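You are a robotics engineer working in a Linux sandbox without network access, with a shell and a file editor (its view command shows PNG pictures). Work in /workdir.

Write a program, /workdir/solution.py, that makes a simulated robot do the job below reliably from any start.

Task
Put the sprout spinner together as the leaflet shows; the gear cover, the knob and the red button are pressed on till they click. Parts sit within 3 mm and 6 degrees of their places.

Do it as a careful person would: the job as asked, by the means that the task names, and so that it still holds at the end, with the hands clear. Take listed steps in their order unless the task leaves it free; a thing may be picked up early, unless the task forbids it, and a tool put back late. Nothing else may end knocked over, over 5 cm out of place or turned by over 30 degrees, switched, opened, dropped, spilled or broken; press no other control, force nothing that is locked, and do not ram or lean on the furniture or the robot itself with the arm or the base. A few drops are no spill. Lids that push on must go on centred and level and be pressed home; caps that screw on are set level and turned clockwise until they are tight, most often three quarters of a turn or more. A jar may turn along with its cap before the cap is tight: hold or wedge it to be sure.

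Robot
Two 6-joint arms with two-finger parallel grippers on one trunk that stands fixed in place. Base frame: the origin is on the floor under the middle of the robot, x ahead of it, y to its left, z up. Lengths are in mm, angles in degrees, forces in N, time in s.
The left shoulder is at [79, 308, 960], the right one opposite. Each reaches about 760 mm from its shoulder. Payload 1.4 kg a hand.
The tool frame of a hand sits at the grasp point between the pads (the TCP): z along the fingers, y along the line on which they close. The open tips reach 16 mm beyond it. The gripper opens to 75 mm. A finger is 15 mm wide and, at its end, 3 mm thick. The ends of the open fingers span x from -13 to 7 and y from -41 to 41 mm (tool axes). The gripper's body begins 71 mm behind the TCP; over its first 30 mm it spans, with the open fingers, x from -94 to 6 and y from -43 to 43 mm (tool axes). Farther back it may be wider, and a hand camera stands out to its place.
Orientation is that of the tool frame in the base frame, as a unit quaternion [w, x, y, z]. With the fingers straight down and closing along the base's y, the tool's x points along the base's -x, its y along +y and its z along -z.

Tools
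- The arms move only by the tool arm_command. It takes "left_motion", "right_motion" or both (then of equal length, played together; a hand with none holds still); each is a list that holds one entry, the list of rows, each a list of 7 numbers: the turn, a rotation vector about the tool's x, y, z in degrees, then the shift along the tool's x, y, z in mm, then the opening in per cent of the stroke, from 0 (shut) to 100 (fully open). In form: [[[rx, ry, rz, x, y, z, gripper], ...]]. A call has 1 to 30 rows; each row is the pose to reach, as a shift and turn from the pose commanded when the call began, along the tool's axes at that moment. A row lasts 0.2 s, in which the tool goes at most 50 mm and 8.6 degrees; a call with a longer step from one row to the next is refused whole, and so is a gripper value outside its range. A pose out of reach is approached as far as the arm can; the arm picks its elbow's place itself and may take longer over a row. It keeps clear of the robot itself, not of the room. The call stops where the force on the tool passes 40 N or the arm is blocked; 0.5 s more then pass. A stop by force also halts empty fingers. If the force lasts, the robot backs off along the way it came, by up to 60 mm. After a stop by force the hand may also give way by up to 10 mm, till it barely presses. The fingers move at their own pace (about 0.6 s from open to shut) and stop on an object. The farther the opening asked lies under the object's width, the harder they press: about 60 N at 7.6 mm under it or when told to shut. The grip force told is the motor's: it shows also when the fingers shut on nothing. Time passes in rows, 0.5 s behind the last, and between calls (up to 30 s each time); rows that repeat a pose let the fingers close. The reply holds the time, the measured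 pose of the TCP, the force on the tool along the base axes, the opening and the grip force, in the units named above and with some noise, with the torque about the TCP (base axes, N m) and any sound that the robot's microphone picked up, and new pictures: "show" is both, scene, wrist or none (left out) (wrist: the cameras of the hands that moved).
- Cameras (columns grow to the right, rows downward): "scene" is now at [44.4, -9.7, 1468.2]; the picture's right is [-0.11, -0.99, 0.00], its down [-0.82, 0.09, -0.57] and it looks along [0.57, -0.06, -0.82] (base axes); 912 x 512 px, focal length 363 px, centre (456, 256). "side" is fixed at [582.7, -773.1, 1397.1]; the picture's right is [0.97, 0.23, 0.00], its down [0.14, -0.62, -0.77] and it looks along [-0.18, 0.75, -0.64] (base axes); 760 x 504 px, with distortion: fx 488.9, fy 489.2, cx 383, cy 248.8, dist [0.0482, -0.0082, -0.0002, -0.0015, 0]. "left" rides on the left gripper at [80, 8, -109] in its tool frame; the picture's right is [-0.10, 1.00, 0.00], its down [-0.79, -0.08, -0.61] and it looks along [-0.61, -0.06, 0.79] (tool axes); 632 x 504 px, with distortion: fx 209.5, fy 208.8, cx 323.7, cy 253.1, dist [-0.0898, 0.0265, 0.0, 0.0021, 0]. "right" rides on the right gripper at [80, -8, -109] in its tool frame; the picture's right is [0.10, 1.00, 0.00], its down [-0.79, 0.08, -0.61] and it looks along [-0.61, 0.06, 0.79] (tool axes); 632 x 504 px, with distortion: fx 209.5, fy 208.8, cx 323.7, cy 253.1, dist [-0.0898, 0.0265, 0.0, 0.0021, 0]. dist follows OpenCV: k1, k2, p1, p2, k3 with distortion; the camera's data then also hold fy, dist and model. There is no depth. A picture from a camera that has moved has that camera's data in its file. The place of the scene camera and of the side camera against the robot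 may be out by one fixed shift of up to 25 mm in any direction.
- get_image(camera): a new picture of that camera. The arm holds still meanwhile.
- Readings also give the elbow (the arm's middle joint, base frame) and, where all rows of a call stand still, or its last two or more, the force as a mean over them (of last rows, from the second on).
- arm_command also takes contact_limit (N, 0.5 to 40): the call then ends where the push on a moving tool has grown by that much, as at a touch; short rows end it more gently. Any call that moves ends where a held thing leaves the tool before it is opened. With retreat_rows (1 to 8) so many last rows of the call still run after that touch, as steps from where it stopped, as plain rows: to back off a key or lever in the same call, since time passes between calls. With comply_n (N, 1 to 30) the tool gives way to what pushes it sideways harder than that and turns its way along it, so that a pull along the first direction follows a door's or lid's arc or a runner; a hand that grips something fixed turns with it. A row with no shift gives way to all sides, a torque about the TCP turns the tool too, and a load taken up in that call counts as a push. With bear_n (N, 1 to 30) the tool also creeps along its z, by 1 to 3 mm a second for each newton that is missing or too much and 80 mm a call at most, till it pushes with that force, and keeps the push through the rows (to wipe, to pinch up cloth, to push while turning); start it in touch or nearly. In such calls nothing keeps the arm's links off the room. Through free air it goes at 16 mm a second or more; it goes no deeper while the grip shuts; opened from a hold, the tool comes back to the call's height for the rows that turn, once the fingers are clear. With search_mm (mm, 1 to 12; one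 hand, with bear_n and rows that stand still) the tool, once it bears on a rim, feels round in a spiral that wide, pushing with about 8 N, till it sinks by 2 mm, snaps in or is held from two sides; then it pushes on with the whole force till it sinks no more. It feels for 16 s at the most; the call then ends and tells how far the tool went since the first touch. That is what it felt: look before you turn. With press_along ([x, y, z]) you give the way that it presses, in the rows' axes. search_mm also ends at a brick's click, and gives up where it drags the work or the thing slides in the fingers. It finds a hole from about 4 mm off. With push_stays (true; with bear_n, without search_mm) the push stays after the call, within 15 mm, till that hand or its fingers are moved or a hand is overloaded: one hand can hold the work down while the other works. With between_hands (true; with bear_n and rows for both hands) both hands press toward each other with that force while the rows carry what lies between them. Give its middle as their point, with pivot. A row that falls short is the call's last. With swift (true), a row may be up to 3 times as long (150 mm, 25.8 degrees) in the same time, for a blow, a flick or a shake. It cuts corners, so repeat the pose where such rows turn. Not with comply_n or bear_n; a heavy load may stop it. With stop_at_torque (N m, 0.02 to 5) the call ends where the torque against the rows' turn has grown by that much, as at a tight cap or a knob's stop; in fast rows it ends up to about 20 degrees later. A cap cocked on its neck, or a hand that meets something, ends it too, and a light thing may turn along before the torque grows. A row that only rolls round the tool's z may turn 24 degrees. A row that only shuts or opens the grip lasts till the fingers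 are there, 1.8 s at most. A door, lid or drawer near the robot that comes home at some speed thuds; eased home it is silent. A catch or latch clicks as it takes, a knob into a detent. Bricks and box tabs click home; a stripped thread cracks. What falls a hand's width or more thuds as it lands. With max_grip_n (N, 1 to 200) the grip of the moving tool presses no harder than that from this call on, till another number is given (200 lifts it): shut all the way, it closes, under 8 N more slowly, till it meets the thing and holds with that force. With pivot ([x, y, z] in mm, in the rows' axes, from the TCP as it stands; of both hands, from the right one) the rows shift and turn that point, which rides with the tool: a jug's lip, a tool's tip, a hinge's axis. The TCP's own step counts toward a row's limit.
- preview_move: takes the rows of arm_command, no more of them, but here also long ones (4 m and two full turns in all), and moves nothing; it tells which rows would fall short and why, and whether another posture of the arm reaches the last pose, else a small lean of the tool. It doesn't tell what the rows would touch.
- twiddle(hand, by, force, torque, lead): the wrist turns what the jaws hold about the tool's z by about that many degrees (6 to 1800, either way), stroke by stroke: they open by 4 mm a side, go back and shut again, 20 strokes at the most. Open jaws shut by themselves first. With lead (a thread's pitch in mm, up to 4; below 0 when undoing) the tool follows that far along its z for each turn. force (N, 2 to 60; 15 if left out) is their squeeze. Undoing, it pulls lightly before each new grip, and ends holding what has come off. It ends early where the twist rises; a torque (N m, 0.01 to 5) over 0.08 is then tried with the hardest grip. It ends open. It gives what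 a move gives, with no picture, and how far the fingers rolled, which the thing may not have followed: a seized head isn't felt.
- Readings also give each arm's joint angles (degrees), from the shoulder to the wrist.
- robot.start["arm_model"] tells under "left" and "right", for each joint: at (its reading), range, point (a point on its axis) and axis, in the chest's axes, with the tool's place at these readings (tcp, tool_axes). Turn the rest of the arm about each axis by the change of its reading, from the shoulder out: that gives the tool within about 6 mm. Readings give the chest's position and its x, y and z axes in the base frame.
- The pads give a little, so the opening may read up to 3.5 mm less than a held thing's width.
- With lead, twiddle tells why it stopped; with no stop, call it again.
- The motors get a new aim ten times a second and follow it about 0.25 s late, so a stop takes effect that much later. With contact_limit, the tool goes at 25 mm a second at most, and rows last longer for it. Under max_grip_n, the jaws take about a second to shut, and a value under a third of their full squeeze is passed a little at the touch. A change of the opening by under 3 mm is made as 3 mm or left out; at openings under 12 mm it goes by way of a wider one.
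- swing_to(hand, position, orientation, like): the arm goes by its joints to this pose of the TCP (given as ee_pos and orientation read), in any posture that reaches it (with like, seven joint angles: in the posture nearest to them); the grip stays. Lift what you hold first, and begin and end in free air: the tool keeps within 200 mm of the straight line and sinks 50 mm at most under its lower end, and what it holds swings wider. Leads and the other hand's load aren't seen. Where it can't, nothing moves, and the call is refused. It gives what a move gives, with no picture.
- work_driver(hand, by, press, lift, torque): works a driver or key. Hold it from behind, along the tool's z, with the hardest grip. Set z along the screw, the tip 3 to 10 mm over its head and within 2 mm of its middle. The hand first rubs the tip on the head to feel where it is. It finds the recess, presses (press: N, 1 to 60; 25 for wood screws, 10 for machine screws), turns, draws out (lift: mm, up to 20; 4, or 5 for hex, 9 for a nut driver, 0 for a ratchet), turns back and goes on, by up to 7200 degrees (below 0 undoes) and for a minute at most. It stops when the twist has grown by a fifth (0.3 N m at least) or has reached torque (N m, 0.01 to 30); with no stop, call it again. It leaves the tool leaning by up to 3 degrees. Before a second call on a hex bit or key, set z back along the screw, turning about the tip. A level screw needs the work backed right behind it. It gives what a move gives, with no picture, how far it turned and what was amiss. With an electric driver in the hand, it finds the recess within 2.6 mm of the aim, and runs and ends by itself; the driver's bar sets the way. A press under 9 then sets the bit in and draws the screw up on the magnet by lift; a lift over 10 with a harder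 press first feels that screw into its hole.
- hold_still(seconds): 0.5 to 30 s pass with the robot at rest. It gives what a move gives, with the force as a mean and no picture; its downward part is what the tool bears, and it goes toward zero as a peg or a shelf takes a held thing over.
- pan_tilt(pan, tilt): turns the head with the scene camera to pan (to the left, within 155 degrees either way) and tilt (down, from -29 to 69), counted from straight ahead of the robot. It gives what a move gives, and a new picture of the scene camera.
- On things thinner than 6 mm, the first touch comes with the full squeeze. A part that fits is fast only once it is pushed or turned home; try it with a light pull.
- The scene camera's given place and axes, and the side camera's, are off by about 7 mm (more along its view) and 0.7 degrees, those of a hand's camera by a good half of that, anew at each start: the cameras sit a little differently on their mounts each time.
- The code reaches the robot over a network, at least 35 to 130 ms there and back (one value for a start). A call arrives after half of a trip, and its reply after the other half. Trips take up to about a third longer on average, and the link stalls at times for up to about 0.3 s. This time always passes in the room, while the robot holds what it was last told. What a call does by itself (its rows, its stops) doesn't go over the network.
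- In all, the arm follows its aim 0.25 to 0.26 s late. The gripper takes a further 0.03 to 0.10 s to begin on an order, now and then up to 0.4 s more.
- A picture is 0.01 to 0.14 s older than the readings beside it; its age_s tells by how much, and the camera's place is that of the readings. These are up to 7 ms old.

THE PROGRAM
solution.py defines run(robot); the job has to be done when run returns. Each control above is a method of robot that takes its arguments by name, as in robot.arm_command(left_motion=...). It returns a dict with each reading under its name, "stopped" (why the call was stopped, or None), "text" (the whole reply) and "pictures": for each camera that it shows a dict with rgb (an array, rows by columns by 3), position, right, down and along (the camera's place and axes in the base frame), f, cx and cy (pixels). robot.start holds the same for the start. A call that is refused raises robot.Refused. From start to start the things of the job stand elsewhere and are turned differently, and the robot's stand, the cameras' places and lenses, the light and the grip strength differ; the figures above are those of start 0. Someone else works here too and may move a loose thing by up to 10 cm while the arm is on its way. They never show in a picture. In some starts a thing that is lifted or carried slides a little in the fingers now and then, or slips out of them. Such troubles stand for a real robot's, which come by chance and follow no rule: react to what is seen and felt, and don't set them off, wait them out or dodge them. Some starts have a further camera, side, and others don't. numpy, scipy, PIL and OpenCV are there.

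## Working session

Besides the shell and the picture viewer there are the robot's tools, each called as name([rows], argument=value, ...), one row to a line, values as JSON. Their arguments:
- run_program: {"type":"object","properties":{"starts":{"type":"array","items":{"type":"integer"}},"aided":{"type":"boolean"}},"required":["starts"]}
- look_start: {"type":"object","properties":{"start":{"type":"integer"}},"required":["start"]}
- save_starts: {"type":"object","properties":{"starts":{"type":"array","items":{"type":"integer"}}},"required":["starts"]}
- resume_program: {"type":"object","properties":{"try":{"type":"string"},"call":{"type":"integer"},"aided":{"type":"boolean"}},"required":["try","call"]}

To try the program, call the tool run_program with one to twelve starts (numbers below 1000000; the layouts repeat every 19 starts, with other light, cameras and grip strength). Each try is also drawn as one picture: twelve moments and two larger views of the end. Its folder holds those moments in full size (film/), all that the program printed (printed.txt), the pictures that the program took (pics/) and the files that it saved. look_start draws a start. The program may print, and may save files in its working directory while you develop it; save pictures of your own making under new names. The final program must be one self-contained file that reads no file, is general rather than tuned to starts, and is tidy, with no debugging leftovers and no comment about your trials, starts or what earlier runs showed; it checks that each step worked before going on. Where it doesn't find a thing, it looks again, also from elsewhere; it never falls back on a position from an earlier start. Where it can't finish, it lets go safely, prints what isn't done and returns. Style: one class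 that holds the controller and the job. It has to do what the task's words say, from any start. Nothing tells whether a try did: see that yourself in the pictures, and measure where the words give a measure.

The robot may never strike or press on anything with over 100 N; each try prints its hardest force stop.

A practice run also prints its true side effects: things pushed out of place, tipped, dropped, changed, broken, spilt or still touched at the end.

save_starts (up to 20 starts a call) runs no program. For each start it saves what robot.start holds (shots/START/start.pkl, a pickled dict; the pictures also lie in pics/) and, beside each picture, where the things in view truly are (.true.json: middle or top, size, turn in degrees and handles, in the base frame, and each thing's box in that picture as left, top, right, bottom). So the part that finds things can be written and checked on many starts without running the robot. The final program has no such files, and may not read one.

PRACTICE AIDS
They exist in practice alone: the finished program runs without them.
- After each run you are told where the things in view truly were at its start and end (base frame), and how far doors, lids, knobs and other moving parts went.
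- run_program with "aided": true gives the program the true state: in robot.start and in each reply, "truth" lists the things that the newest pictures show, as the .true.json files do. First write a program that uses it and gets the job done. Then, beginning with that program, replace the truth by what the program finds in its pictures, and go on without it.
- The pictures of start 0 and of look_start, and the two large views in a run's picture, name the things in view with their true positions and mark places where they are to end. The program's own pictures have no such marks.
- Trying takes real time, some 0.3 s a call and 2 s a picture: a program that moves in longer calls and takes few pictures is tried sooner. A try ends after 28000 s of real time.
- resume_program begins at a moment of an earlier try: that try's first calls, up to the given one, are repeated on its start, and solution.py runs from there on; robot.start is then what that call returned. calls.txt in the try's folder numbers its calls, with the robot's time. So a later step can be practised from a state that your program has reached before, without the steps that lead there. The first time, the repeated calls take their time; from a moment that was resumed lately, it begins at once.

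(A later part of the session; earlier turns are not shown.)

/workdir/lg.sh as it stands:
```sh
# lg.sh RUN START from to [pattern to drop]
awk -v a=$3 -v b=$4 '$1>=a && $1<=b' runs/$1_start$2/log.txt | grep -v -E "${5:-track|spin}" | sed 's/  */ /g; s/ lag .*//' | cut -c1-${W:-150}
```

run_program(starts=[67,68,70,72,63,57,62,69,74,75,60,66], aided=true)

```text
start 67: the program ran to its end; ended at 1026 s after 393 calls; force stops 0; side effects: none; picture: runs/022_start67/film.png
truly, at the start (base frame, mm): spinner bowl middle [572.0, 27.0, 799.0], turned -80.0 degrees; spinner basket middle [644.0, 210.0, 783.0], turned -90.0 degrees; drive plate middle [475.0, 343.0, 765.0], turned 13.0 degrees; spinner lid middle [629.0, -215.0, 763.0], turned -90.0 degrees; small gear middle [447.0, -100.0, 766.0], turned -14.0 degrees; large gear middle [486.0, -250.0, 771.0], turned -60.0 degrees; spinner crank middle [556.0, -356.0, 767.0], turned -9.0 degrees; gear cover middle [470.0, 206.0, 763.0], turned 85.0 degrees; crank knob middle [464.0, -371.0, 769.0], turned -2.0 degrees; brake button middle [660.0, 387.0, 763.0], turned 44.0 degrees; door lever middle [289.0, 672.0, 1021.0], turned to -0.0 degrees (shut 0.0, open 40.0); door middle [0.0, 672.0, 999.0], turned to 0.0 degrees (shut 0.0, open 100.0); spinner board middle [574.0, 20.0, 755.0], turned -90.0 degrees
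truly, at the end (base frame, mm): spinner bowl middle [495.0, 0.0, 799.0], turned -45.0 degrees; spinner basket middle [495.0, -1.0, 790.0], turned -174.0 degrees; drive plate middle [495.0, 0.0, 820.0], turned -46.0 degrees; spinner lid middle [494.0, 0.0, 839.0], turned -45.0 degrees; small gear middle [495.0, 0.0, 833.0], turned -38.0 degrees; large gear middle [517.0, -23.0, 851.0], turned -135.0 degrees; spinner crank middle [502.0, -8.0, 866.0], turned 135.0 degrees; gear cover middle [510.0, -16.0, 844.0], turned -45.0 degrees; crank knob middle [484.0, 9.0, 876.0], turned 101.0 degrees; brake button middle [461.0, 33.0, 844.0], turned -8.0 degrees; door lever middle [289.0, 672.0, 1021.0], turned to -0.0 degrees (shut 0.0, open 40.0); checked napkin middle [620.0, -492.0, 761.0], its own corners [[627.0, -447.0, 741.0], [517.0, -470.0, 742.0], [645.0, -500.0, 780.0], [709.0, -546.0, 741.0]], 27% lying open
truly, parts that move: door lever turns from 0 (shut) to 40 (open) degrees: -0 at the start, -0 to -0 on the way, -0 at the end; door turns from 0 (shut) to 100 (open) degrees: 0 at the start, 0 to 0 on the way, 0 at the end
placed 9 calls 393

start 68: the program ran to its end; ended at 1163 s after 444 calls; force stops 0; side effects: none; picture: runs/022_start68/film.png
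truly, at the start (base frame, mm): spinner bowl middle [624.0, 20.0, 799.0], turned -90.0 degrees; spinner basket middle [602.0, 205.0, 783.0], turned 10.0 degrees; drive plate middle [527.0, 386.0, 765.0], turned -49.0 degrees; spinner lid middle [629.0, -215.0, 763.0], turned -90.0 degrees; small gear middle [459.0, -20.0, 766.0], turned -116.0 degrees; large gear middle [508.0, -182.0, 771.0], turned -134.0 degrees; spinner crank middle [477.0, -243.0, 767.0], turned -5.0 degrees; gear cover middle [467.0, 86.0, 763.0], turned -18.0 degrees; crank knob middle [461.0, -414.0, 753.0], turned -58.0 degrees; brake button middle [657.0, 331.0, 763.0], turned 45.0 degrees; door lever middle [289.0, 672.0, 1021.0], turned to -0.0 degrees (shut 0.0, open 40.0); door middle [0.0, 672.0, 999.0], turned to 0.0 degrees (shut 0.0, open 100.0)
truly, at the end (base frame, mm): spinner bowl middle [495.0, -2.0, 799.0], turned -45.0 degrees; spinner basket middle [495.0, -2.0, 790.0], turned -61.0 degrees; drive plate middle [496.0, -2.0, 820.0], turned -135.0 degrees; spinner lid middle [495.0, -2.0, 839.0], turned -45.0 degrees; small gear middle [495.0, -2.0, 833.0], turned -45.0 degrees; large gear middle [518.0, -25.0, 851.0], turned 134.0 degrees; spinner crank middle [502.0, -9.0, 866.0], turned 134.0 degrees; gear cover middle [510.0, -18.0, 844.0], turned -45.0 degrees; crank knob middle [485.0, 8.0, 876.0], turned 23.0 degrees; brake button middle [462.0, 31.0, 844.0], turned -4.0 degrees; door lever middle [289.0, 672.0, 1021.0], turned to -0.0 degrees (shut 0.0, open 40.0); checked napkin middle [620.0, -492.0, 761.0], its own corners [[627.0, -447.0, 741.0], [517.0, -470.0, 742.0], [645.0, -500.0, 780.0], [709.0, -546.0, 741.0]], 27% lying open
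truly, parts that move: door lever turns from 0 (shut) to 40 (open) degrees: -0 at the start, -0 to -0 on the way, -0 at the end; door turns from 0 (shut) to 100 (open) degrees: 0 at the start, 0 to 0 on the way, 0 at the end
placed 9 calls 444

start 70: the program ran to its end; ended at 1088 s after 410 calls; force stops 0; side effects: none; picture: runs/022_start70/film.png
truly, at the start (base frame, mm): spinner bowl middle [624.0, 20.0, 799.0], turned -90.0 degrees; spinner basket middle [644.0, 210.0, 783.0], turned -90.0 degrees; drive plate middle [531.0, 406.0, 765.0], turned -7.0 degrees; spinner lid middle [629.0, -215.0, 763.0], turned -90.0 degrees; small gear middle [439.0, -398.0, 750.0], turned -149.0 degrees; large gear middle [457.0, -185.0, 771.0], turned 19.0 degrees; spinner crank middle [472.0, -272.0, 767.0], turned 25.0 degrees; gear cover middle [478.0, -36.0, 763.0], turned -14.0 degrees; crank knob middle [531.0, -347.0, 769.0], turned 51.0 degrees; brake button middle [695.0, 308.0, 763.0], turned 82.0 degrees; door lever middle [289.0, 672.0, 1021.0], turned to -0.0 degrees (shut 0.0, open 40.0); door middle [0.0, 672.0, 999.0], turned to 0.0 degrees (shut 0.0, open 100.0)
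truly, at the end (base frame, mm): spinner bowl middle [484.0, -2.0, 799.0], turned -30.0 degrees; spinner basket middle [485.0, -2.0, 790.0], turned -49.0 degrees; drive plate middle [485.0, -1.0, 820.0], turned -34.0 degrees; spinner lid middle [485.0, -2.0, 839.0], turned -30.0 degrees; small gear middle [485.0, -1.0, 833.0], turned 148.0 degrees; large gear middle [513.0, -18.0, 851.0], turned -33.0 degrees; spinner crank middle [494.0, -6.0, 866.0], turned 148.0 degrees; gear cover middle [504.0, -13.0, 844.0], turned -30.0 degrees; crank knob middle [473.0, 6.0, 876.0], turned 94.0 degrees; brake button middle [444.0, 22.0, 844.0], turned -18.0 degrees; door lever middle [289.0, 672.0, 1021.0], turned to -0.0 degrees (shut 0.0, open 40.0); checked napkin middle [620.0, -492.0, 761.0], its own corners [[627.0, -447.0, 741.0], [517.0, -470.0, 742.0], [645.0, -500.0, 780.0], [709.0, -546.0, 741.0]], 27% lying open
truly, parts that move: door lever turns from 0 (shut) to 40 (open) degrees: -0 at the start, -0 to -0 on the way, -0 at the end; door turns from 0 (shut) to 100 (open) degrees: 0 at the start, 0 to 0 on the way, 0 at the end
378 the button is not in the hand as it should be
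placed 9 calls 410

start 72: the program ran to its end; ended at 1124 s after 418 calls; force stops 0; side effects: none; picture: runs/022_start72/film.png
truly, at the start (base frame, mm): spinner bowl middle [524.0, 20.0, 799.0], turned -90.0 degrees; spinner basket middle [544.0, 210.0, 783.0], turned -90.0 degrees; drive plate middle [470.0, 435.0, 762.0], turned 97.0 degrees; spinner lid middle [521.0, -273.0, 763.0], turned 99.0 degrees; small gear middle [352.0, 136.0, 766.0], turned -46.0 degrees; large gear middle [383.0, -439.0, 755.0], turned -94.0 degrees; spinner crank middle [389.0, -271.0, 767.0], turned -90.0 degrees; gear cover middle [379.0, 33.0, 763.0], turned -142.0 degrees; crank knob middle [365.0, -359.0, 769.0], turned 134.0 degrees; brake button middle [362.0, 330.0, 763.0], turned 55.0 degrees; door lever middle [189.0, 672.0, 1021.0], turned to -0.0 degrees (shut 0.0, open 40.0); spinner board middle [474.0, 20.0, 755.0], turned -90.0 degrees; door middle [-100.0, 672.0, 999.0], turned to 0.0 degrees (shut 0.0, open 100.0)
truly, at the end (base frame, mm): spinner bowl middle [419.0, -24.0, 799.0], turned -72.0 degrees; spinner basket middle [419.0, -24.0, 790.0], turned -66.0 degrees; drive plate middle [420.0, -24.0, 820.0], turned 21.0 degrees; spinner lid middle [419.0, -24.0, 839.0], turned -72.0 degrees; small gear middle [420.0, -24.0, 833.0], turned 27.0 degrees; large gear middle [428.0, -54.0, 851.0], turned -71.0 degrees; spinner crank middle [422.0, -33.0, 866.0], turned 108.0 degrees; gear cover middle [426.0, -45.0, 844.0], turned -72.0 degrees; crank knob middle [415.0, -10.0, 876.0], turned -135.0 degrees; brake button middle [405.0, 21.0, 844.0], turned 73.0 degrees; door lever middle [189.0, 672.0, 1021.0], turned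 to -0.0 degrees (shut 0.0, open 40.0); checked napkin middle [526.0, -499.0, 758.0], its own corners [[505.0, -441.0, 741.0], [414.0, -456.0, 742.0], [536.0, -499.0, 771.0], [609.0, -546.0, 741.0]], 27% lying open
truly, parts that move: door lever turns from 0 (shut) to 40 (open) degrees: -0 at the start, -0 to -0 on the way, -0 at the end; door turns from 0 (shut) to 100 (open) degrees: 0 at the start, 0 to 0 on the way, 0 at the end
placed 9 calls 418

start 63: the program ran to its end; ended at 1141 s after 433 calls; force stops 0; side effects: none; picture: runs/022_start63/film.png
truly, at the start (base frame, mm): spinner bowl middle [574.0, -30.0, 799.0], turned -90.0 degrees; spinner basket middle [608.0, 153.0, 783.0], turned 95.0 degrees; drive plate middle [544.0, 394.0, 760.0], turned 56.0 degrees; spinner lid middle [579.0, -265.0, 763.0], turned -90.0 degrees; small gear middle [419.0, 98.0, 766.0], turned -156.0 degrees; large gear middle [439.0, -230.0, 771.0], turned -90.0 degrees; spinner crank middle [439.0, -321.0, 767.0], turned -90.0 degrees; gear cover middle [442.0, -75.0, 763.0], turned -6.0 degrees; crank knob middle [508.0, -417.0, 769.0], turned 138.0 degrees; brake button middle [654.0, 254.0, 763.0], turned 5.0 degrees; door lever middle [239.0, 622.0, 1021.0], turned to -0.0 degrees (shut 0.0, open 40.0); door middle [-50.0, 622.0, 999.0], turned to 0.0 degrees (shut 0.0, open 100.0); checked napkin middle [570.0, -542.0, 761.0], its own corners [[577.0, -497.0, 741.0], [467.0, -520.0, 742.0], [595.0, -550.0, 780.0], [659.0, -596.0, 741.0]], 27% lying open
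truly, at the end (base frame, mm): spinner bowl middle [447.0, -14.0, 799.0], turned -17.0 degrees; spinner basket middle [447.0, -14.0, 790.0], turned 20.0 degrees; drive plate middle [447.0, -13.0, 820.0], turned -24.0 degrees; spinner lid middle [447.0, -13.0, 839.0], turned -17.0 degrees; small gear middle [447.0, -13.0, 833.0], turned -115.0 degrees; large gear middle [478.0, -23.0, 851.0], turned -106.0 degrees; spinner crank middle [457.0, -16.0, 866.0], turned 163.0 degrees; gear cover middle [468.0, -20.0, 844.0], turned -16.0 degrees; crank knob middle [434.0, -9.0, 876.0], turned -75.0 degrees; brake button middle [402.0, 1.0, 844.0], turned 49.0 degrees; door lever middle [239.0, 622.0, 1021.0], turned to -0.0 degrees (shut 0.0, open 40.0); checked napkin middle [570.0, -542.0, 761.0], its own corners [[577.0, -497.0, 741.0], [467.0, -520.0, 742.0], [595.0, -550.0, 780.0], [659.0, -596.0, 741.0]], 27% lying open
truly, parts that move: door lever turns from 0 (shut) to 40 (open) degrees: -0 at the start, -0 to -0 on the way, -0 at the end; door turns from 0 (shut) to 100 (open) degrees: 0 at the start, 0 to 0 on the way, 0 at the end
400 the button is not in the hand as it should be
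placed 9 calls 433

start 57: the program ran to its end; ended at 1045 s after 392 calls; force stops 0; side effects: none; picture: runs/022_start57/film.png
truly, at the start (base frame, mm): spinner bowl middle [589.0, -30.0, 799.0], turned 6.0 degrees; spinner basket middle [644.0, 160.0, 783.0], turned -90.0 degrees; drive plate middle [564.0, 300.0, 765.0], turned -90.0 degrees; spinner lid middle [620.0, -340.0, 763.0], turned 81.0 degrees; small gear middle [445.0, -163.0, 766.0], turned 157.0 degrees; large gear middle [479.0, -242.0, 771.0], turned -70.0 degrees; spinner crank middle [451.0, -334.0, 767.0], turned 52.0 degrees; gear cover middle [451.0, 188.0, 763.0], turned 103.0 degrees; crank knob middle [471.0, -428.0, 769.0], turned -27.0 degrees; brake button middle [470.0, 308.0, 763.0], turned -70.0 degrees; door lever middle [289.0, 622.0, 1021.0], turned to -0.0 degrees (shut 0.0, open 40.0); door middle [0.0, 622.0, 999.0], turned to 0.0 degrees (shut 0.0, open 100.0); spinner board middle [574.0, -30.0, 755.0], turned -90.0 degrees
truly, at the end (base frame, mm): spinner bowl middle [496.0, 3.0, 799.0], turned -14.0 degrees; spinner basket middle [496.0, 2.0, 790.0], turned -165.0 degrees; drive plate middle [496.0, 3.0, 820.0], turned -103.0 degrees; spinner lid middle [495.0, 3.0, 839.0], turned -14.0 degrees; small gear middle [495.0, 3.0, 833.0], turned 79.0 degrees; large gear middle [527.0, -5.0, 851.0], turned -104.0 degrees; spinner crank middle [505.0, 0.0, 866.0], turned 167.0 degrees; gear cover middle [516.0, -2.0, 844.0], turned -13.0 degrees; crank knob middle [482.0, 6.0, 876.0], turned 37.0 degrees; brake button middle [449.0, 14.0, 844.0], turned -10.0 degrees; door lever middle [289.0, 622.0, 1021.0], turned to -0.0 degrees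 (shut 0.0, open 40.0)
truly, parts that move: door lever turns from 0 (shut) to 40 (open) degrees: -0 at the start, -0 to -0 on the way, -0 at the end; door turns from 0 (shut) to 100 (open) degrees: 0 at the start, 0 to 0 on the way, 0 at the end
293 the fingers did not close on the crank
placed 9 calls 392

start 62: the program ran to its end; ended at 1083 s after 395 calls; force stops 0; side effects: none; picture: runs/022_start62/film.png
truly, at the start (base frame, mm): spinner bowl middle [571.0, -46.0, 799.0], turned -90.0 degrees; spinner basket middle [590.0, 144.0, 783.0], turned -90.0 degrees; drive plate middle [524.0, 312.0, 765.0], turned -89.0 degrees; spinner lid middle [594.0, -311.0, 763.0], turned 90.0 degrees; small gear middle [514.0, -176.0, 766.0], turned 34.0 degrees; large gear middle [463.0, -265.0, 771.0], turned 47.0 degrees; spinner crank middle [403.0, -354.0, 767.0], turned -152.0 degrees; gear cover middle [399.0, -9.0, 763.0], turned -30.0 degrees; crank knob middle [470.0, -395.0, 769.0], turned 132.0 degrees; brake button middle [400.0, 262.0, 763.0], turned 45.0 degrees; door lever middle [239.0, 622.0, 1021.0], turned to -0.0 degrees (shut 0.0, open 40.0); spinner board middle [521.0, -46.0, 755.0], turned -90.0 degrees; door middle [-50.0, 622.0, 999.0], turned to 0.0 degrees (shut 0.0, open 100.0)
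truly, at the end (base frame, mm): spinner bowl middle [442.0, -12.0, 799.0], turned -21.0 degrees; spinner basket middle [442.0, -13.0, 790.0], turned 158.0 degrees; drive plate middle [443.0, -13.0, 820.0], turned 158.0 degrees; spinner lid middle [442.0, -12.0, 839.0], turned -21.0 degrees; small gear middle [442.0, -12.0, 834.0], turned -112.0 degrees; large gear middle [472.0, -23.0, 851.0], turned -111.0 degrees; spinner crank middle [452.0, -15.0, 866.0], turned 158.0 degrees; gear cover middle [462.0, -20.0, 844.0], turned -20.0 degrees; crank knob middle [429.0, -6.0, 876.0], turned -70.0 degrees; brake button middle [398.0, 5.0, 844.0], turned -123.0 degrees; door lever middle [239.0, 622.0, 1021.0], turned to -0.0 degrees (shut 0.0, open 40.0); checked napkin middle [570.0, -542.0, 761.0], its own corners [[577.0, -497.0, 741.0], [467.0, -520.0, 742.0], [595.0, -550.0, 780.0], [659.0, -596.0, 741.0]], 27% lying open
truly, parts that move: door lever turns from 0 (shut) to 40 (open) degrees: -0 at the start, -0 to -0 on the way, -0 at the end; door turns from 0 (shut) to 100 (open) degrees: 0 at the start, 0 to 0 on the way, 0 at the end
placed 9 calls 395

start 69: the program ran to its end; ended at 915 s after 319 calls; force stops 0; side effects: spinner bowl on the floor; spinner basket on the floor; drive plate on the floor; big gear on the floor; spinner bowl is still touched; spinner lid is still touched; picture: runs/022_start69/film.png
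truly, at the start (base frame, mm): spinner bowl middle [549.0, -76.0, 799.0], turned 19.0 degrees; spinner basket middle [594.0, 110.0, 783.0], turned -90.0 degrees; drive plate middle [474.0, 341.0, 761.0], turned 146.0 degrees; spinner lid middle [579.0, -315.0, 763.0], turned -90.0 degrees; small gear middle [391.0, -205.0, 766.0], turned 78.0 degrees; large gear middle [439.0, -280.0, 771.0], turned -90.0 degrees; spinner crank middle [528.0, -470.0, 767.0], turned 65.0 degrees; gear cover middle [406.0, 91.0, 763.0], turned -17.0 degrees; crank knob middle [447.0, -513.0, 753.0], turned 2.0 degrees; brake button middle [612.0, 205.0, 763.0], turned -121.0 degrees; door lever middle [239.0, 572.0, 1021.0], turned to -0.0 degrees (shut 0.0, open 40.0); door middle [-50.0, 572.0, 999.0], turned to 0.0 degrees (shut 0.0, open 100.0); spinner board middle [524.0, -80.0, 755.0], turned -90.0 degrees; checked napkin middle [570.0, -592.0, 761.0], its own corners [[577.0, -547.0, 741.0], [467.0, -570.0, 742.0], [595.0, -600.0, 780.0], [659.0, -646.0, 741.0]], 27% lying open
truly, at the end (base frame, mm): spinner bowl middle [76.0, -203.0, 119.0], turned -164.0 degrees; spinner basket middle [196.0, -719.0, 27.0], turned 170.0 degrees; drive plate middle [203.0, -183.0, 9.0], turned 169.0 degrees; spinner lid middle [423.0, -75.0, 777.0], turned 110.0 degrees; small gear middle [401.0, -180.0, 764.0], turned 60.0 degrees; large gear middle [-85.0, -323.0, 15.0], turned -67.0 degrees; spinner crank middle [528.0, -470.0, 767.0], turned 65.0 degrees; gear cover middle [406.0, 91.0, 763.0], turned -17.0 degrees; crank knob middle [447.0, -513.0, 753.0], turned 2.0 degrees; brake button middle [612.0, 205.0, 763.0], turned -121.0 degrees; spinner board middle [524.0, -80.0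, 755.0], turned -90.0 degrees; door lever middle [239.0, 572.0, 1021.0], turned to -0.0 degrees (shut 0.0, open 40.0); spinner leaflet middle [798.0, -104.0, 873.0], turned -90.0 degrees; sprouter leaflet middle [571.0, 19.0, 529.0], turned -90.0 degrees
truly, parts that move: door lever turns from 0 (shut) to 40 (open) degrees: -0 at the start, -0 to -0 on the way, -0 at the end; door turns from 0 (shut) to 100 (open) degrees: 0 at the start, 0 to 0 on the way, 0 at the end
112 the right hand has met something
120 the lid is no longer where it was
135 the bowl is no longer where it was
140 a place is out of sight
164 no free way for the right hand
184 no free way for the right hand
204 no free way for the right hand
224 no free way for the right hand
247 no free way for the right hand
271 no free way for the right hand
299 no free way for the right hand
319 no free way for the right hand
placed 2 calls 319

start 74: the program ran to its end; ended at 1541 s after 548 calls; force stops 0; side effects: spinner crank on the floor; picture: runs/022_start74/film.png
truly, at the start (base frame, mm): spinner bowl middle [624.0, 20.0, 799.0], turned -90.0 degrees; spinner basket middle [644.0, 210.0, 783.0], turned -90.0 degrees; drive plate middle [494.0, 429.0, 763.0], turned -178.0 degrees; spinner lid middle [629.0, -215.0, 763.0], turned -90.0 degrees; small gear middle [484.0, -78.0, 766.0], turned 155.0 degrees; large gear middle [484.0, -230.0, 771.0], turned 9.0 degrees; spinner crank middle [516.0, -411.0, 749.0], turned -11.0 degrees; gear cover middle [474.0, 128.0, 763.0], turned -145.0 degrees; crank knob middle [521.0, -314.0, 769.0], turned 9.0 degrees; brake button middle [658.0, 378.0, 763.0], turned -22.0 degrees; door lever middle [289.0, 672.0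, 1021.0], turned to -0.0 degrees (shut 0.0, open 40.0); door middle [0.0, 672.0, 999.0], turned to 0.0 degrees (shut 0.0, open 100.0)
truly, at the end (base frame, mm): spinner bowl middle [481.0, 1.0, 799.0], turned -29.0 degrees; spinner basket middle [481.0, 1.0, 790.0], turned -166.0 degrees; drive plate middle [481.0, 0.0, 820.0], turned 149.0 degrees; spinner lid middle [481.0, 1.0, 839.0], turned -29.0 degrees; small gear middle [481.0, 0.0, 833.0], turned 59.0 degrees; large gear middle [509.0, -15.0, 851.0], turned 63.0 degrees; spinner crank middle [518.0, -408.0, 7.0], turned -130.0 degrees; gear cover middle [500.0, -10.0, 844.0], turned -28.0 degrees; crank knob middle [521.0, -314.0, 769.0], turned 9.0 degrees; brake button middle [658.0, 378.0, 763.0], turned -22.0 degrees; door lever middle [289.0, 672.0, 1021.0], turned to -0.0 degrees (shut 0.0, open 40.0); checked napkin middle [620.0, -491.0, 759.0], its own corners [[627.0, -443.0, 743.0], [519.0, -467.0, 743.0], [643.0, -499.0, 778.0], [710.0, -546.0, 741.0]], 27% lying open
truly, parts that move: door lever turns from 0 (shut) to 40 (open) degrees: -0 at the start, -0 to -0 on the way, -0 at the end; door turns from 0 (shut) to 100 (open) degrees: 0 at the start, 0 to 0 on the way, 0 at the end
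355 the fingers did not close on the crank
409 the crank is not to be seen
422 the crank is not to be seen
443 the crank is not to be seen
460 the crank is not to be seen
479 the crank is not to be seen
494 the crank is not to be seen
509 the crank is not to be seen
527 the crank is not to be seen
547 the crank is not to be seen
548 not done: the crank is not on its seat
548 not done: the knob is not on its seat
placed 6 calls 548

start 75: the program ran to its end; ended at 1062 s after 389 calls; force stops 0; side effects: none; picture: runs/022_start75/film.png
truly, at the start (base frame, mm): spinner bowl middle [526.0, 49.0, 799.0], turned -90.0 degrees; spinner basket middle [545.0, 240.0, 783.0], turned -90.0 degrees; drive plate middle [447.0, 443.0, 765.0], turned 10.0 degrees; spinner lid middle [532.0, -186.0, 763.0], turned -90.0 degrees; small gear middle [329.0, 172.0, 766.0], turned -21.0 degrees; large gear middle [363.0, -192.0, 771.0], turned 179.0 degrees; spinner crank middle [502.0, -321.0, 767.0], turned 177.0 degrees; gear cover middle [379.0, 258.0, 763.0], turned 19.0 degrees; crank knob middle [389.0, -367.0, 751.0], turned -177.0 degrees; brake button middle [452.0, 336.0, 763.0], turned 97.0 degrees; spinner board middle [476.0, 49.0, 755.0], turned -90.0 degrees; checked napkin middle [520.0, -442.0, 761.0], its own corners [[527.0, -397.0, 741.0], [417.0, -420.0, 742.0], [545.0, -450.0, 780.0], [609.0, -496.0, 741.0]], 27% lying open
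truly, at the end (base frame, mm): spinner bowl middle [445.0, -8.0, 799.0], turned -116.0 degrees; spinner basket middle [445.0, -8.0, 790.0], turned -52.0 degrees; drive plate middle [445.0, -8.0, 820.0], turned -176.0 degrees; spinner lid middle [445.0, -8.0, 839.0], turned 64.0 degrees; small gear middle [445.0, -8.0, 833.0], turned 92.0 degrees; large gear middle [459.0, 21.0, 851.0], turned 152.0 degrees; spinner crank middle [450.0, 1.0, 866.0], turned -118.0 degrees; gear cover middle [455.0, 12.0, 844.0], turned 64.0 degrees; crank knob middle [438.0, -20.0, 876.0], turned -74.0 degrees; brake button middle [425.0, -50.0, 844.0], turned -105.0 degrees; checked napkin middle [520.0, -442.0, 761.0], its own corners [[527.0, -397.0, 741.0], [417.0, -420.0, 742.0], [545.0, -450.0, 780.0], [609.0, -496.0, 741.0]], 27% lying open; door lever middle [189.0, 722.0, 1021.0], turned to -0.0 degrees (shut 0.0, open 40.0)
truly, parts that move: door lever turns from 0 (shut) to 40 (open) degrees: -0 at the start, -0 to -0 on the way, -0 at the end
placed 9 calls 389

start 60: the program ran to its end; ended at 1027 s after 374 calls; force stops 0; side effects: none; picture: runs/022_start60/film.png
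truly, at the start (base frame, mm): spinner bowl middle [574.0, 20.0, 799.0], turned -90.0 degrees; spinner basket middle [594.0, 210.0, 783.0], turned -90.0 degrees; drive plate middle [531.0, 382.0, 765.0], turned -70.0 degrees; spinner lid middle [579.0, -215.0, 763.0], turned -90.0 degrees; small gear middle [441.0, 79.0, 766.0], turned -60.0 degrees; large gear middle [421.0, -431.0, 755.0], turned -74.0 degrees; spinner crank middle [417.0, -294.0, 767.0], turned 87.0 degrees; gear cover middle [421.0, -34.0, 763.0], turned -15.0 degrees; crank knob middle [434.0, -194.0, 769.0], turned 169.0 degrees; brake button middle [401.0, 389.0, 763.0], turned 8.0 degrees; spinner board middle [524.0, 20.0, 755.0], turned -90.0 degrees; checked napkin middle [570.0, -492.0, 761.0], its own corners [[577.0, -447.0, 741.0], [467.0, -470.0, 742.0], [595.0, -500.0, 780.0], [659.0, -546.0, 741.0]], 27% lying open
truly, at the end (base frame, mm): spinner bowl middle [445.0, -13.0, 799.0], turned -75.0 degrees; spinner basket middle [444.0, -13.0, 790.0], turned 165.0 degrees; drive plate middle [444.0, -13.0, 820.0], turned 76.0 degrees; spinner lid middle [445.0, -13.0, 839.0], turned -74.0 degrees; small gear middle [444.0, -13.0, 833.0], turned -112.0 degrees; large gear middle [453.0, -44.0, 851.0], turned 12.0 degrees; spinner crank middle [449.0, -22.0, 866.0], turned 103.0 degrees; gear cover middle [450.0, -34.0, 844.0], turned -74.0 degrees; crank knob middle [443.0, 1.0, 876.0], turned -171.0 degrees; brake button middle [432.0, 32.0, 844.0], turned 84.0 degrees; checked napkin middle [572.0, -496.0, 759.0], its own corners [[570.0, -441.0, 741.0], [465.0, -484.0, 742.0], [590.0, -498.0, 776.0], [659.0, -546.0, 741.0]], 27% lying open
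truly, parts that move: door lever turns from 0 (shut) to 40 (open) degrees: -0 at the start, -0 to -0 on the way, -0 at the end
placed 9 calls 374

start 66: the program ran to its end; ended at 1050 s after 385 calls; force stops 0; side effects: none; picture: runs/022_start66/film.png
truly, at the start (base frame, mm): spinner bowl middle [574.0, -80.0, 799.0], turned -90.0 degrees; spinner basket middle [594.0, 110.0, 783.0], turned -90.0 degrees; drive plate middle [490.0, 312.0, 765.0], turned -25.0 degrees; spinner lid middle [579.0, -315.0, 763.0], turned -90.0 degrees; small gear middle [377.0, -238.0, 766.0], turned -143.0 degrees; large gear middle [455.0, -284.0, 771.0], turned 113.0 degrees; spinner crank middle [416.0, -440.0, 767.0], turned -163.0 degrees; gear cover middle [394.0, -19.0, 763.0], turned -95.0 degrees; crank knob middle [410.0, -511.0, 753.0], turned 149.0 degrees; brake button middle [605.0, 211.0, 763.0], turned -71.0 degrees; door lever middle [239.0, 572.0, 1021.0], turned to -0.0 degrees (shut 0.0, open 40.0); spinner board middle [524.0, -80.0, 755.0], turned -90.0 degrees; door middle [-50.0, 572.0, 999.0], turned to 0.0 degrees (shut 0.0, open 100.0)
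truly, at the end (base frame, mm): spinner bowl middle [445.0, 0.0, 799.0], turned -59.0 degrees; spinner basket middle [445.0, -1.0, 790.0], turned 174.0 degrees; drive plate middle [446.0, -1.0, 820.0], turned -147.0 degrees; spinner lid middle [446.0, 0.0, 839.0], turned -59.0 degrees; small gear middle [446.0, 0.0, 833.0], turned 34.0 degrees; large gear middle [463.0, -28.0, 851.0], turned -148.0 degrees; spinner crank middle [451.0, -9.0, 866.0], turned 122.0 degrees; gear cover middle [457.0, -19.0, 844.0], turned -58.0 degrees; crank knob middle [438.0, 11.0, 876.0], turned -57.0 degrees; brake button middle [421.0, 40.0, 844.0], turned -104.0 degrees; door lever middle [239.0, 572.0, 1021.0], turned to -0.0 degrees (shut 0.0, open 40.0)
truly, parts that move: door lever turns from 0 (shut) to 40 (open) degrees: -0 at the start, -0 to -0 on the way, -0 at the end; door turns from 0 (shut) to 100 (open) degrees: 0 at the start, 0 to 0 on the way, 0 at the end
placed 9 calls 385
```

```bash
cd /workdir; W=190 bash lg.sh 022 69 84 142
```

```text
 84 glide -16.0 went -16.4 over -0.5 F [0. 0.2 0.3] 
 84 descend left -1.3
 85 grip 0 w 20.5 f 50.9
 86 glide 20.1 went 12.6 over -8.5 F [ 0.3 0.5 -0.2] 
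 87 glide 5.0 went 4.4 over -9.1 F [ 0. -0.3 -1.3] 
 87 load plate True [-0.4 -0. -1.5 0.1 -0.7 -0.1] w 20.5 
 87 INSERT plate
 89 load plate True [-0.6 -0.1 -1.6 0.1 -0.4 -0.1] w 20.5 (-3.0 1.6 23.3 y-89.4 t1.1)
 95 settle 6 miss 0.71 dz -0.6
 96 load plate True [-0.5 -0.1 -1.6 0.1 -0.5 0.1] w 20.5 (-0.4 0.7 9.6 y-90.1 t0.3)
 97 settle 1 miss 0.07 dz -0.2
 98 load plate True [-0.5 -0.1 -1.6 0.1 -0.6 0.2] w 20.5 (-0.1 0.0 9.7 y-90.3 t0.0)
 99 glide -7.7 went -5.5 over 2.3 F [-0.4 -0.2 0.1] (0.5 -0.9 4.3 y-90.4 t0.5)
100 glide -5.0 went -3.9 over 3.4 F [ 3.8 -4.2 0.4] (0.7 -0.2 0.4 y-90.4 t0.5)
101 glide -5.0 went -1.3 over 7.0 F [ 1.1 -0.7 2.7] (0.7 -0.9 -0.9 y-90.4 t0.5)
102 load plate True [-0.7 -0.1 -1.7 0. 0.1 0.1] w 20.5 (1.2 -1.2 -0.6 y-90.1 t0.2)
102 WORK plate 0 True 4 h -0.6
103 glide 4.6 went 0.3 over 2.8 F [ 0.5 -0.7 0.4] (1.2 -1.2 -0.3 y-90.1 t0.2)
104 grip 29.5 w 29.5 f 0.1
105 glide 33.8 went 28.5 over -2.5 F [ 0.1 0.2 -0.6] 
106 SEATED plate True (0.5 -0.4 0.3 y-90.1 t0.1) bowl (440.3 -45.8 762.1 y-14.6 t0.2)
106 TRUE {'name': 'large gear', 'centre': [439.0, -280.0, 771.0], 'size': [47.0, 48.0, 30.0], 'yaw': -90.0, 'tilt': 0, 'foot_top_z': [756.0, 786.0]}
106 TRUE {'name': 'drive plate', 'centre': [445.0, -49.0, 820.0], 'size': [126.0, 126.0, 19.0], 'yaw': 74.0, 'tilt': 0, 'foot_top_z': [811.0, 830.0]}
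106 FIT lid
109 IDENT lid 0.88 (576.8 -313.2 761.5 y-89.9 t0.1) 2.4s
111 square plate [ 0 3 -3 6] [0.38 0.37 0.37 0.36] (441.3 -46.8 816.6 y-105.1 t0.0)
111 PLAN lid right cost 0.2 pitch 10/10 yaw -75/0 w 3.0 to (440.6 -45.9 837.6 y-14.5 t0.1) 0.4s
111 TAKE lid
112 >>> the right hand has met something
112 FIT lid
113 regain [ 0.59 3.62 2.06 2.62 -2. -0.3 ] [ 0.05 -0.21 0.72 -0.47 -0.41 0.02]
116 regain [ 0.46 0.74 0.96 5.19 -1.83 -0. ] [ 0.18 -0.23 0.44 0.09 -0.2 0.08]
117 IDENT lid 0.49 (576.3 -315.8 761.1 y-87.5 t0.2) 2.5s
119 square plate [-15 -18 -21 -33] [0.04 0.04 0.04 0.04] (441.2 -46.6 816.0 y-120.1 t0.1)
119 PLAN lid right cost 0.2 pitch 10/10 yaw -43/31 w 3.0 to (440.5 -45.7 837.0 y-14.4 t0.1) 0.3s
119 TAKE lid
120 >>> the lid is no longer where it was
120 FIT lid
122 IDENT lid 0.23 (565.4 -334.5 760.5 y-75.7 t0.1) 2.5s
124 square plate [ -9 -6 -3 -12] [0.04 0.04 0.03 0.03] (441.1 -46.3 815.8 y-129.0 t0.1)
124 PLAN lid right cost 0.2 pitch 10/10 yaw -31/31 w 3.0 to (440.4 -45.4 836.7 y-14.3 t0.1) 0.4s
124 TAKE lid
127 settle 2 miss 0.29 dz 1.2
129 glide -16.9 went -17.3 over -0.4 F [1.3 0.1 1.1] 
129 descend left -1.2
130 grip 0 w 2.3 f 51.0
131 glide 19.8 went 4.8 over -16.2 F [-1.3 1.2 -3.9] 
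132 glide 5.0 went 2.7 over -18.6 F [ 0.5 0.8 -2.4] 
133 glide 5.0 went 5.7 over -17.9 F [-0.4 -0.1 -2.4] 
134 glide 5.0 went 3.3 over -19.6 F [ 0.5 0.2 -3. ] 
134 load lid True [-1.5 -0.1 -2.5 0.7 -0.4 1.4] w 2.3 
134 INSERT lid
135 !! None ['heard: thud, thud']
135 >>> the bowl is no longer where it was
135 STACK
140 spot plate [ 428. -641. 825.]
140 >>> a place is out of sight
140 LYING lid right cost 0.1 pitch 61/10 yaw -9/32 w 3.0 to (429.9 -69.4 759.9 y-14.6 t0.0) 0.2s
141 load lid True [-2. -0. -2.9 0.1 0.3 1.9] w 2.3 
```

```bash
cd /workdir && cat src/f_motion.py
```

```text
    # ------------------------------------------------------------ moving

    def told_pose(self, side):
        w, x, y, z = self.reply[side + "_orientation"]
        return pose(Rotation.from_quat([x, y, z, w]).as_matrix(), self.reply[side + "_ee_pos"])

    def listen(self, reply):
        """A click comes from the part in the hand, if that is one that clicks."""
        if any(sound in str(reply.get("heard")) for sound in ("snap", "click")):
            self.clicked |= {arm.held for arm in self.arms.values() if arm.held in SEATS and SEATS[arm.held].click}

    def read(self, reply):
        self.reply = reply
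        self.listen(reply)
        for side, arm in self.arms.items():
            q = solve_arm(arm, self.told_pose(side))
            self.forget(side, np.maximum(abs(q - arm.q) - 0.08 * DEG, 0))
            arm.q, arm.width, arm.force = q, reply[side + "_gripper_width"], np.array(reply[side + "_wrist_force"])

    def command(self, control, **arguments):
        try:
            self.read(control(**arguments))
        except self.robot.Refused as refusal:
            raise Mishap(f"a move was refused: {refusal}") from None

    def play(self, side, aims, **options):
        """Sends rows of aims for the joints; a stop is a mishap."""
        arm = self.arms[side]
        path = np.vstack([arm.aim, aims])
        aims = np.vstack([np.linspace(a, b, 2 + int(n))[1:] for a, b, n in zip(path, path[1:], efforts(arm, path, 45))])
        for first in range(0, len(aims), 30):
            some = aims[first:first + 30]
            rows = [[*rotvec(T) / DEG, *T[:3, 3], arm.opening / 0.75]
                    for T in inv(tool_poses(arm, arm.aim)) @ tool_poses(arm, some)]
            last = options if first + 30 >= len(aims) else {}
            self.command(self.robot.arm_command, **{side + "_motion": [np.round(rows, 4).tolist()]}, **last)
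            arm.aim = some[-1]
            if self.reply["stopped"] or "out of reach" in self.reply["text"]:
                arm.aim, arm.unsure = arm.q, True
                if "left the tool" in str(self.reply["stopped"]):
                    arm.gripped = np.inf
                raise Mishap(f"the {side} arm was stopped: {self.reply['stopped'] or 'out of reach'}")

    def line(self, side, start, goal):
        """Joint readings along the straight way between two tool poses."""
        way = gap(goal, start)
        return self.joints(side, np.array([nudge(start, way * share) for share in np.linspace(0, 1, 12)]))

    def within_limits(self, side, q):
        arm = self.arms[side]
        return np.clip(q, arm.low - 1.5 * DEG, arm.high + 1.5 * DEG)

    def glide(self, side, way, pace, **options):
        """Shifts the aim straight along a short way, so that joints that need not move stay as they are."""
        arm, start = self.arms[side], self.tools(side, self.arms[side].aim - self.arms[side].lag)
        path = self.within_limits(side, self.line(side, start, nudge(start, np.r_[way, 0, 0, 0])) + arm.lag)
        rows = paced(arm, path, pace)
        self.play(side, np.vstack([rows, rows[-1]]), **options)

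    def grip(self, side, opening, **options):
        arm = self.arms[side]
        arm.opening = opening
        self.play(side, np.array([arm.aim] * 4), **options)

    def route(self, side, goal):
        """Legs of joint readings that lead up, over whatever stands in the way, and down to the goal."""
        arm, best = self.arms[side], None
        start = self.tools(side, arm.aim - arm.lag)
        for height in min(start[2, 3], goal[2, 3]) + np.arange(0, 300, 15):
            up, down = (self.within_limits(side, self.line(side, T, raised(T, max(height - T[2, 3], 0)))) for T in (start, goal))
            over = np.linspace(up[-1], down[-1], 30)
            bent = [leg[1:][slack(arm, leg[1:]) < -1.4] for leg in (up, down)]
            room = self.room(side, self.tools(side, np.vstack([over, *bent])), max(arm.width, arm.opening)).min()
            if best is None or room > best[0] + 1:
                best = room, [leg for leg in (up, over, down[::-1]) if abs(leg[-1] - leg[0]).max() > 1e-4]
            if room > 13:
                break
        if best[0] < 3:
            raise Mishap(f"no free way for the {side} hand")
        return best[1]

    def check_free(self, side):
        """A push on a hand that should be in free air is a mishap."""
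        arm = self.arms[side]
        if arm.force[2] > 4 or norm(arm.force) > 14:
            arm.unsure = True
            raise Mishap(f"the {side} hand has met something")

    def travel(self, side, goal, **options):
        arm = self.arms[side]
        self.regain(side)
        rows = [arm.aim[None]]
        for leg in self.route(side, goal):
            upright = norm(np.diff(tool_poses(arm, leg[[0, -1]])[:, :2, 3], axis=0)) < 3
            rows.append(paced(arm, self.within_limits(side, leg + arm.lag), 15 if upright else 25 if arm.held else 35))
        self.play(side, np.vstack([*rows, rows[-1][-1], rows[-1][-1]]), **options)
        self.check_free(side)
        if norm(self.tools(side, arm.aim - arm.lag)[:3, 3] - self.at(side)[:3, 3]) > 10:
            arm.lag = arm.aim - arm.q
        arm.unsure = abs(arm.aim - arm.q).max() > 3.5 * DEG
        self.regain(side)

    def park(self, side, **options):
        goal = aimed((400, 370 * SIDES[side], 1120), 10 * SIDES[side], 62)
        if options or norm(gap(goal, self.at(side))[:3]) > 40:
            self.travel(side, goal, **options)

    def miss(self, side, goal, point):
        """How far a point that rides with the tool is beside its goal, with a share for the tool's turn."""
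        now = self.at(side)
        return max(norm((apply(goal, point) - apply(now, point))[:2]), norm(gap(goal, now)[3:]) / DEG / 2.5)

    def settle(self, side, goal, point, tolerance):
        """Brings the tool exactly to the goal: the sticky joints always come from the same side, and their lag is learnt."""
        arm, target = self.arms[side], self.joints(side, goal)
        away = self.joints(side, raised(goal, 8)) - target
        away += np.array([0.6, 0, np.copysign(0.6, away[2]), 0, 1.0, 1.5]) * DEG
        shares = np.array([0.5, 1, 1, 0.7, 0.4, 0.2, 0.08, 0, 0])[:, None]
        for attempt in range(6):
            aim = target + arm.lag
            aims = aim + shares * away
            aims[0] = (arm.aim + aims[1]) / 2
            self.play(side, self.within_limits(side, aims))
            self.forget(side, abs(away))
            self.check_free(side)
            arm.lag = np.clip(arm.lag + (target - arm.q) * (0.6 if attempt else 0.9), -4 * DEG, 4 * DEG)
            if self.miss(side, goal, point) < tolerance * (1 + attempt / 5):
                break
        arm.lag = arm.aim - arm.q

    def overdrive(self, side):
        """How far the aim lies below the tool, beyond its usual lag."""
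        arm = self.arms[side]
        return self.at(side)[2, 3] - self.tools(side, arm.aim - arm.lag)[2, 3]

    def descend(self, side, depth, pace, step=20):
        """Goes straight down by depth, or till something holds the tool up; gives what is left of the way."""
        level = self.at(side)[2, 3] - depth
        for _ in range(6 + int(depth / step)):
            self.glide(side, -min(depth + 0.8, step) * UP, pace if depth > 4 else 1.5)
            depth = self.at(side)[2, 3] - level
            if depth < 0.3 or self.overdrive(side) > (6 if self.arms[side].force[2] > 1.5 else 10):
                break
        return depth

    def lift(self, side, height, pace, **options):
        """Eases off any push and goes straight up by about this height."""
        level = self.at(side)[2, 3] + height
        for _ in range(4):
            self.glide(side, max(level - self.at(side)[2, 3] + self.overdrive(side) + 3, 5) * UP, pace, **options)
            if self.at(side)[2, 3] > level - 4:
                break

    def sink(self, side):
        """Lowers the tool as long as it follows, and leaves it lightly pressed."""
        for _ in range(9):
            if self.overdrive(side) > 7:
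                break
            self.glide(side, -np.clip(9 - self.overdrive(side), 3, 5) * UP, 1.5)

    def ease(self, side):
        """Takes back a downward push till the hand barely bears on anything."""
        arm = self.arms[side]
        for _ in range(5):
            if self.overdrive(side) > 4 or arm.unsure and arm.force[2] > 3:
                self.glide(side, max(self.overdrive(side) - 2.5, 3) * UP, 2)

    def swivel(self, side, axis, spins):
        """Turns the tool through these degrees about the upright through a point, as far as there is room."""
        arm = self.arms[side]
        turned = shift(*axis) @ turns(2, spins * DEG) @ shift(*-axis)
        q = self.joints(side, turned @ self.tools(side, arm.aim - arm.lag))
        room = self.room(side, turned @ self.at(side), arm.width, load=False)
        bad = spins[(slack(arm, q) < 0) | (room < min(room[0] - 0.5, 1))]
        q = q[(spins < bad[bad > 0].min(initial=99)) & (spins > bad[bad < 0].max(initial=-99))]
        self.play(side, np.vstack([q, q[-1]]) + arm.lag)

    def push(self, side, forces):
        """Adds these forces, one a row, to what the hand bears on, by bending its springy joints just so far."""
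        arm = self.arms[side]
        extra = forces @ joint_axes(arm, arm.q)[1][:3] / STIFFNESS
        self.play(side, self.within_limits(side, arm.aim + np.vstack([extra, np.zeros((2, 6))])))

    def press(self, side, force):
        """Presses straight down on what the hand already touches, and eases off again."""
        self.push(side, np.outer(np.r_[np.linspace(0.1, 1, 10), 1, 1, 1, np.linspace(0.8, 0.2, 4)], -force * UP))

    def stir(self, side, toward, force):
        """Shoves a part that rests on a rim toward its seat, and then round in circles."""
        t = heading(toward) * DEG + np.r_[np.zeros(6), np.linspace(0, 4 * np.pi, 20)]
        size = force * np.r_[np.linspace(0.3, 1, 5), 1, np.linspace(0.6, 1, 20)]
        self.push(side, np.c_[size * np.cos(t), size * np.sin(t), 0 * t])

    def regain(self, side):
        """Gives the arm a known aim again where it has lost it, in free air."""
        arm, T = self.arms[side], self.told_pose(side)
        if arm.unsure:
            x, y, z, w = Rotation.from_matrix(T[:3, :3]).as_quat()
            aim = arm.q
            self.command(self.robot.swing_to, hand=side, position=T[:3, 3].tolist(), orientation=[w, x, y, z],
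                         like=self.reply[side + "_joint angles"])
            arm.aim, arm.unsure, arm.lag = aim, False, np.zeros(6)
```

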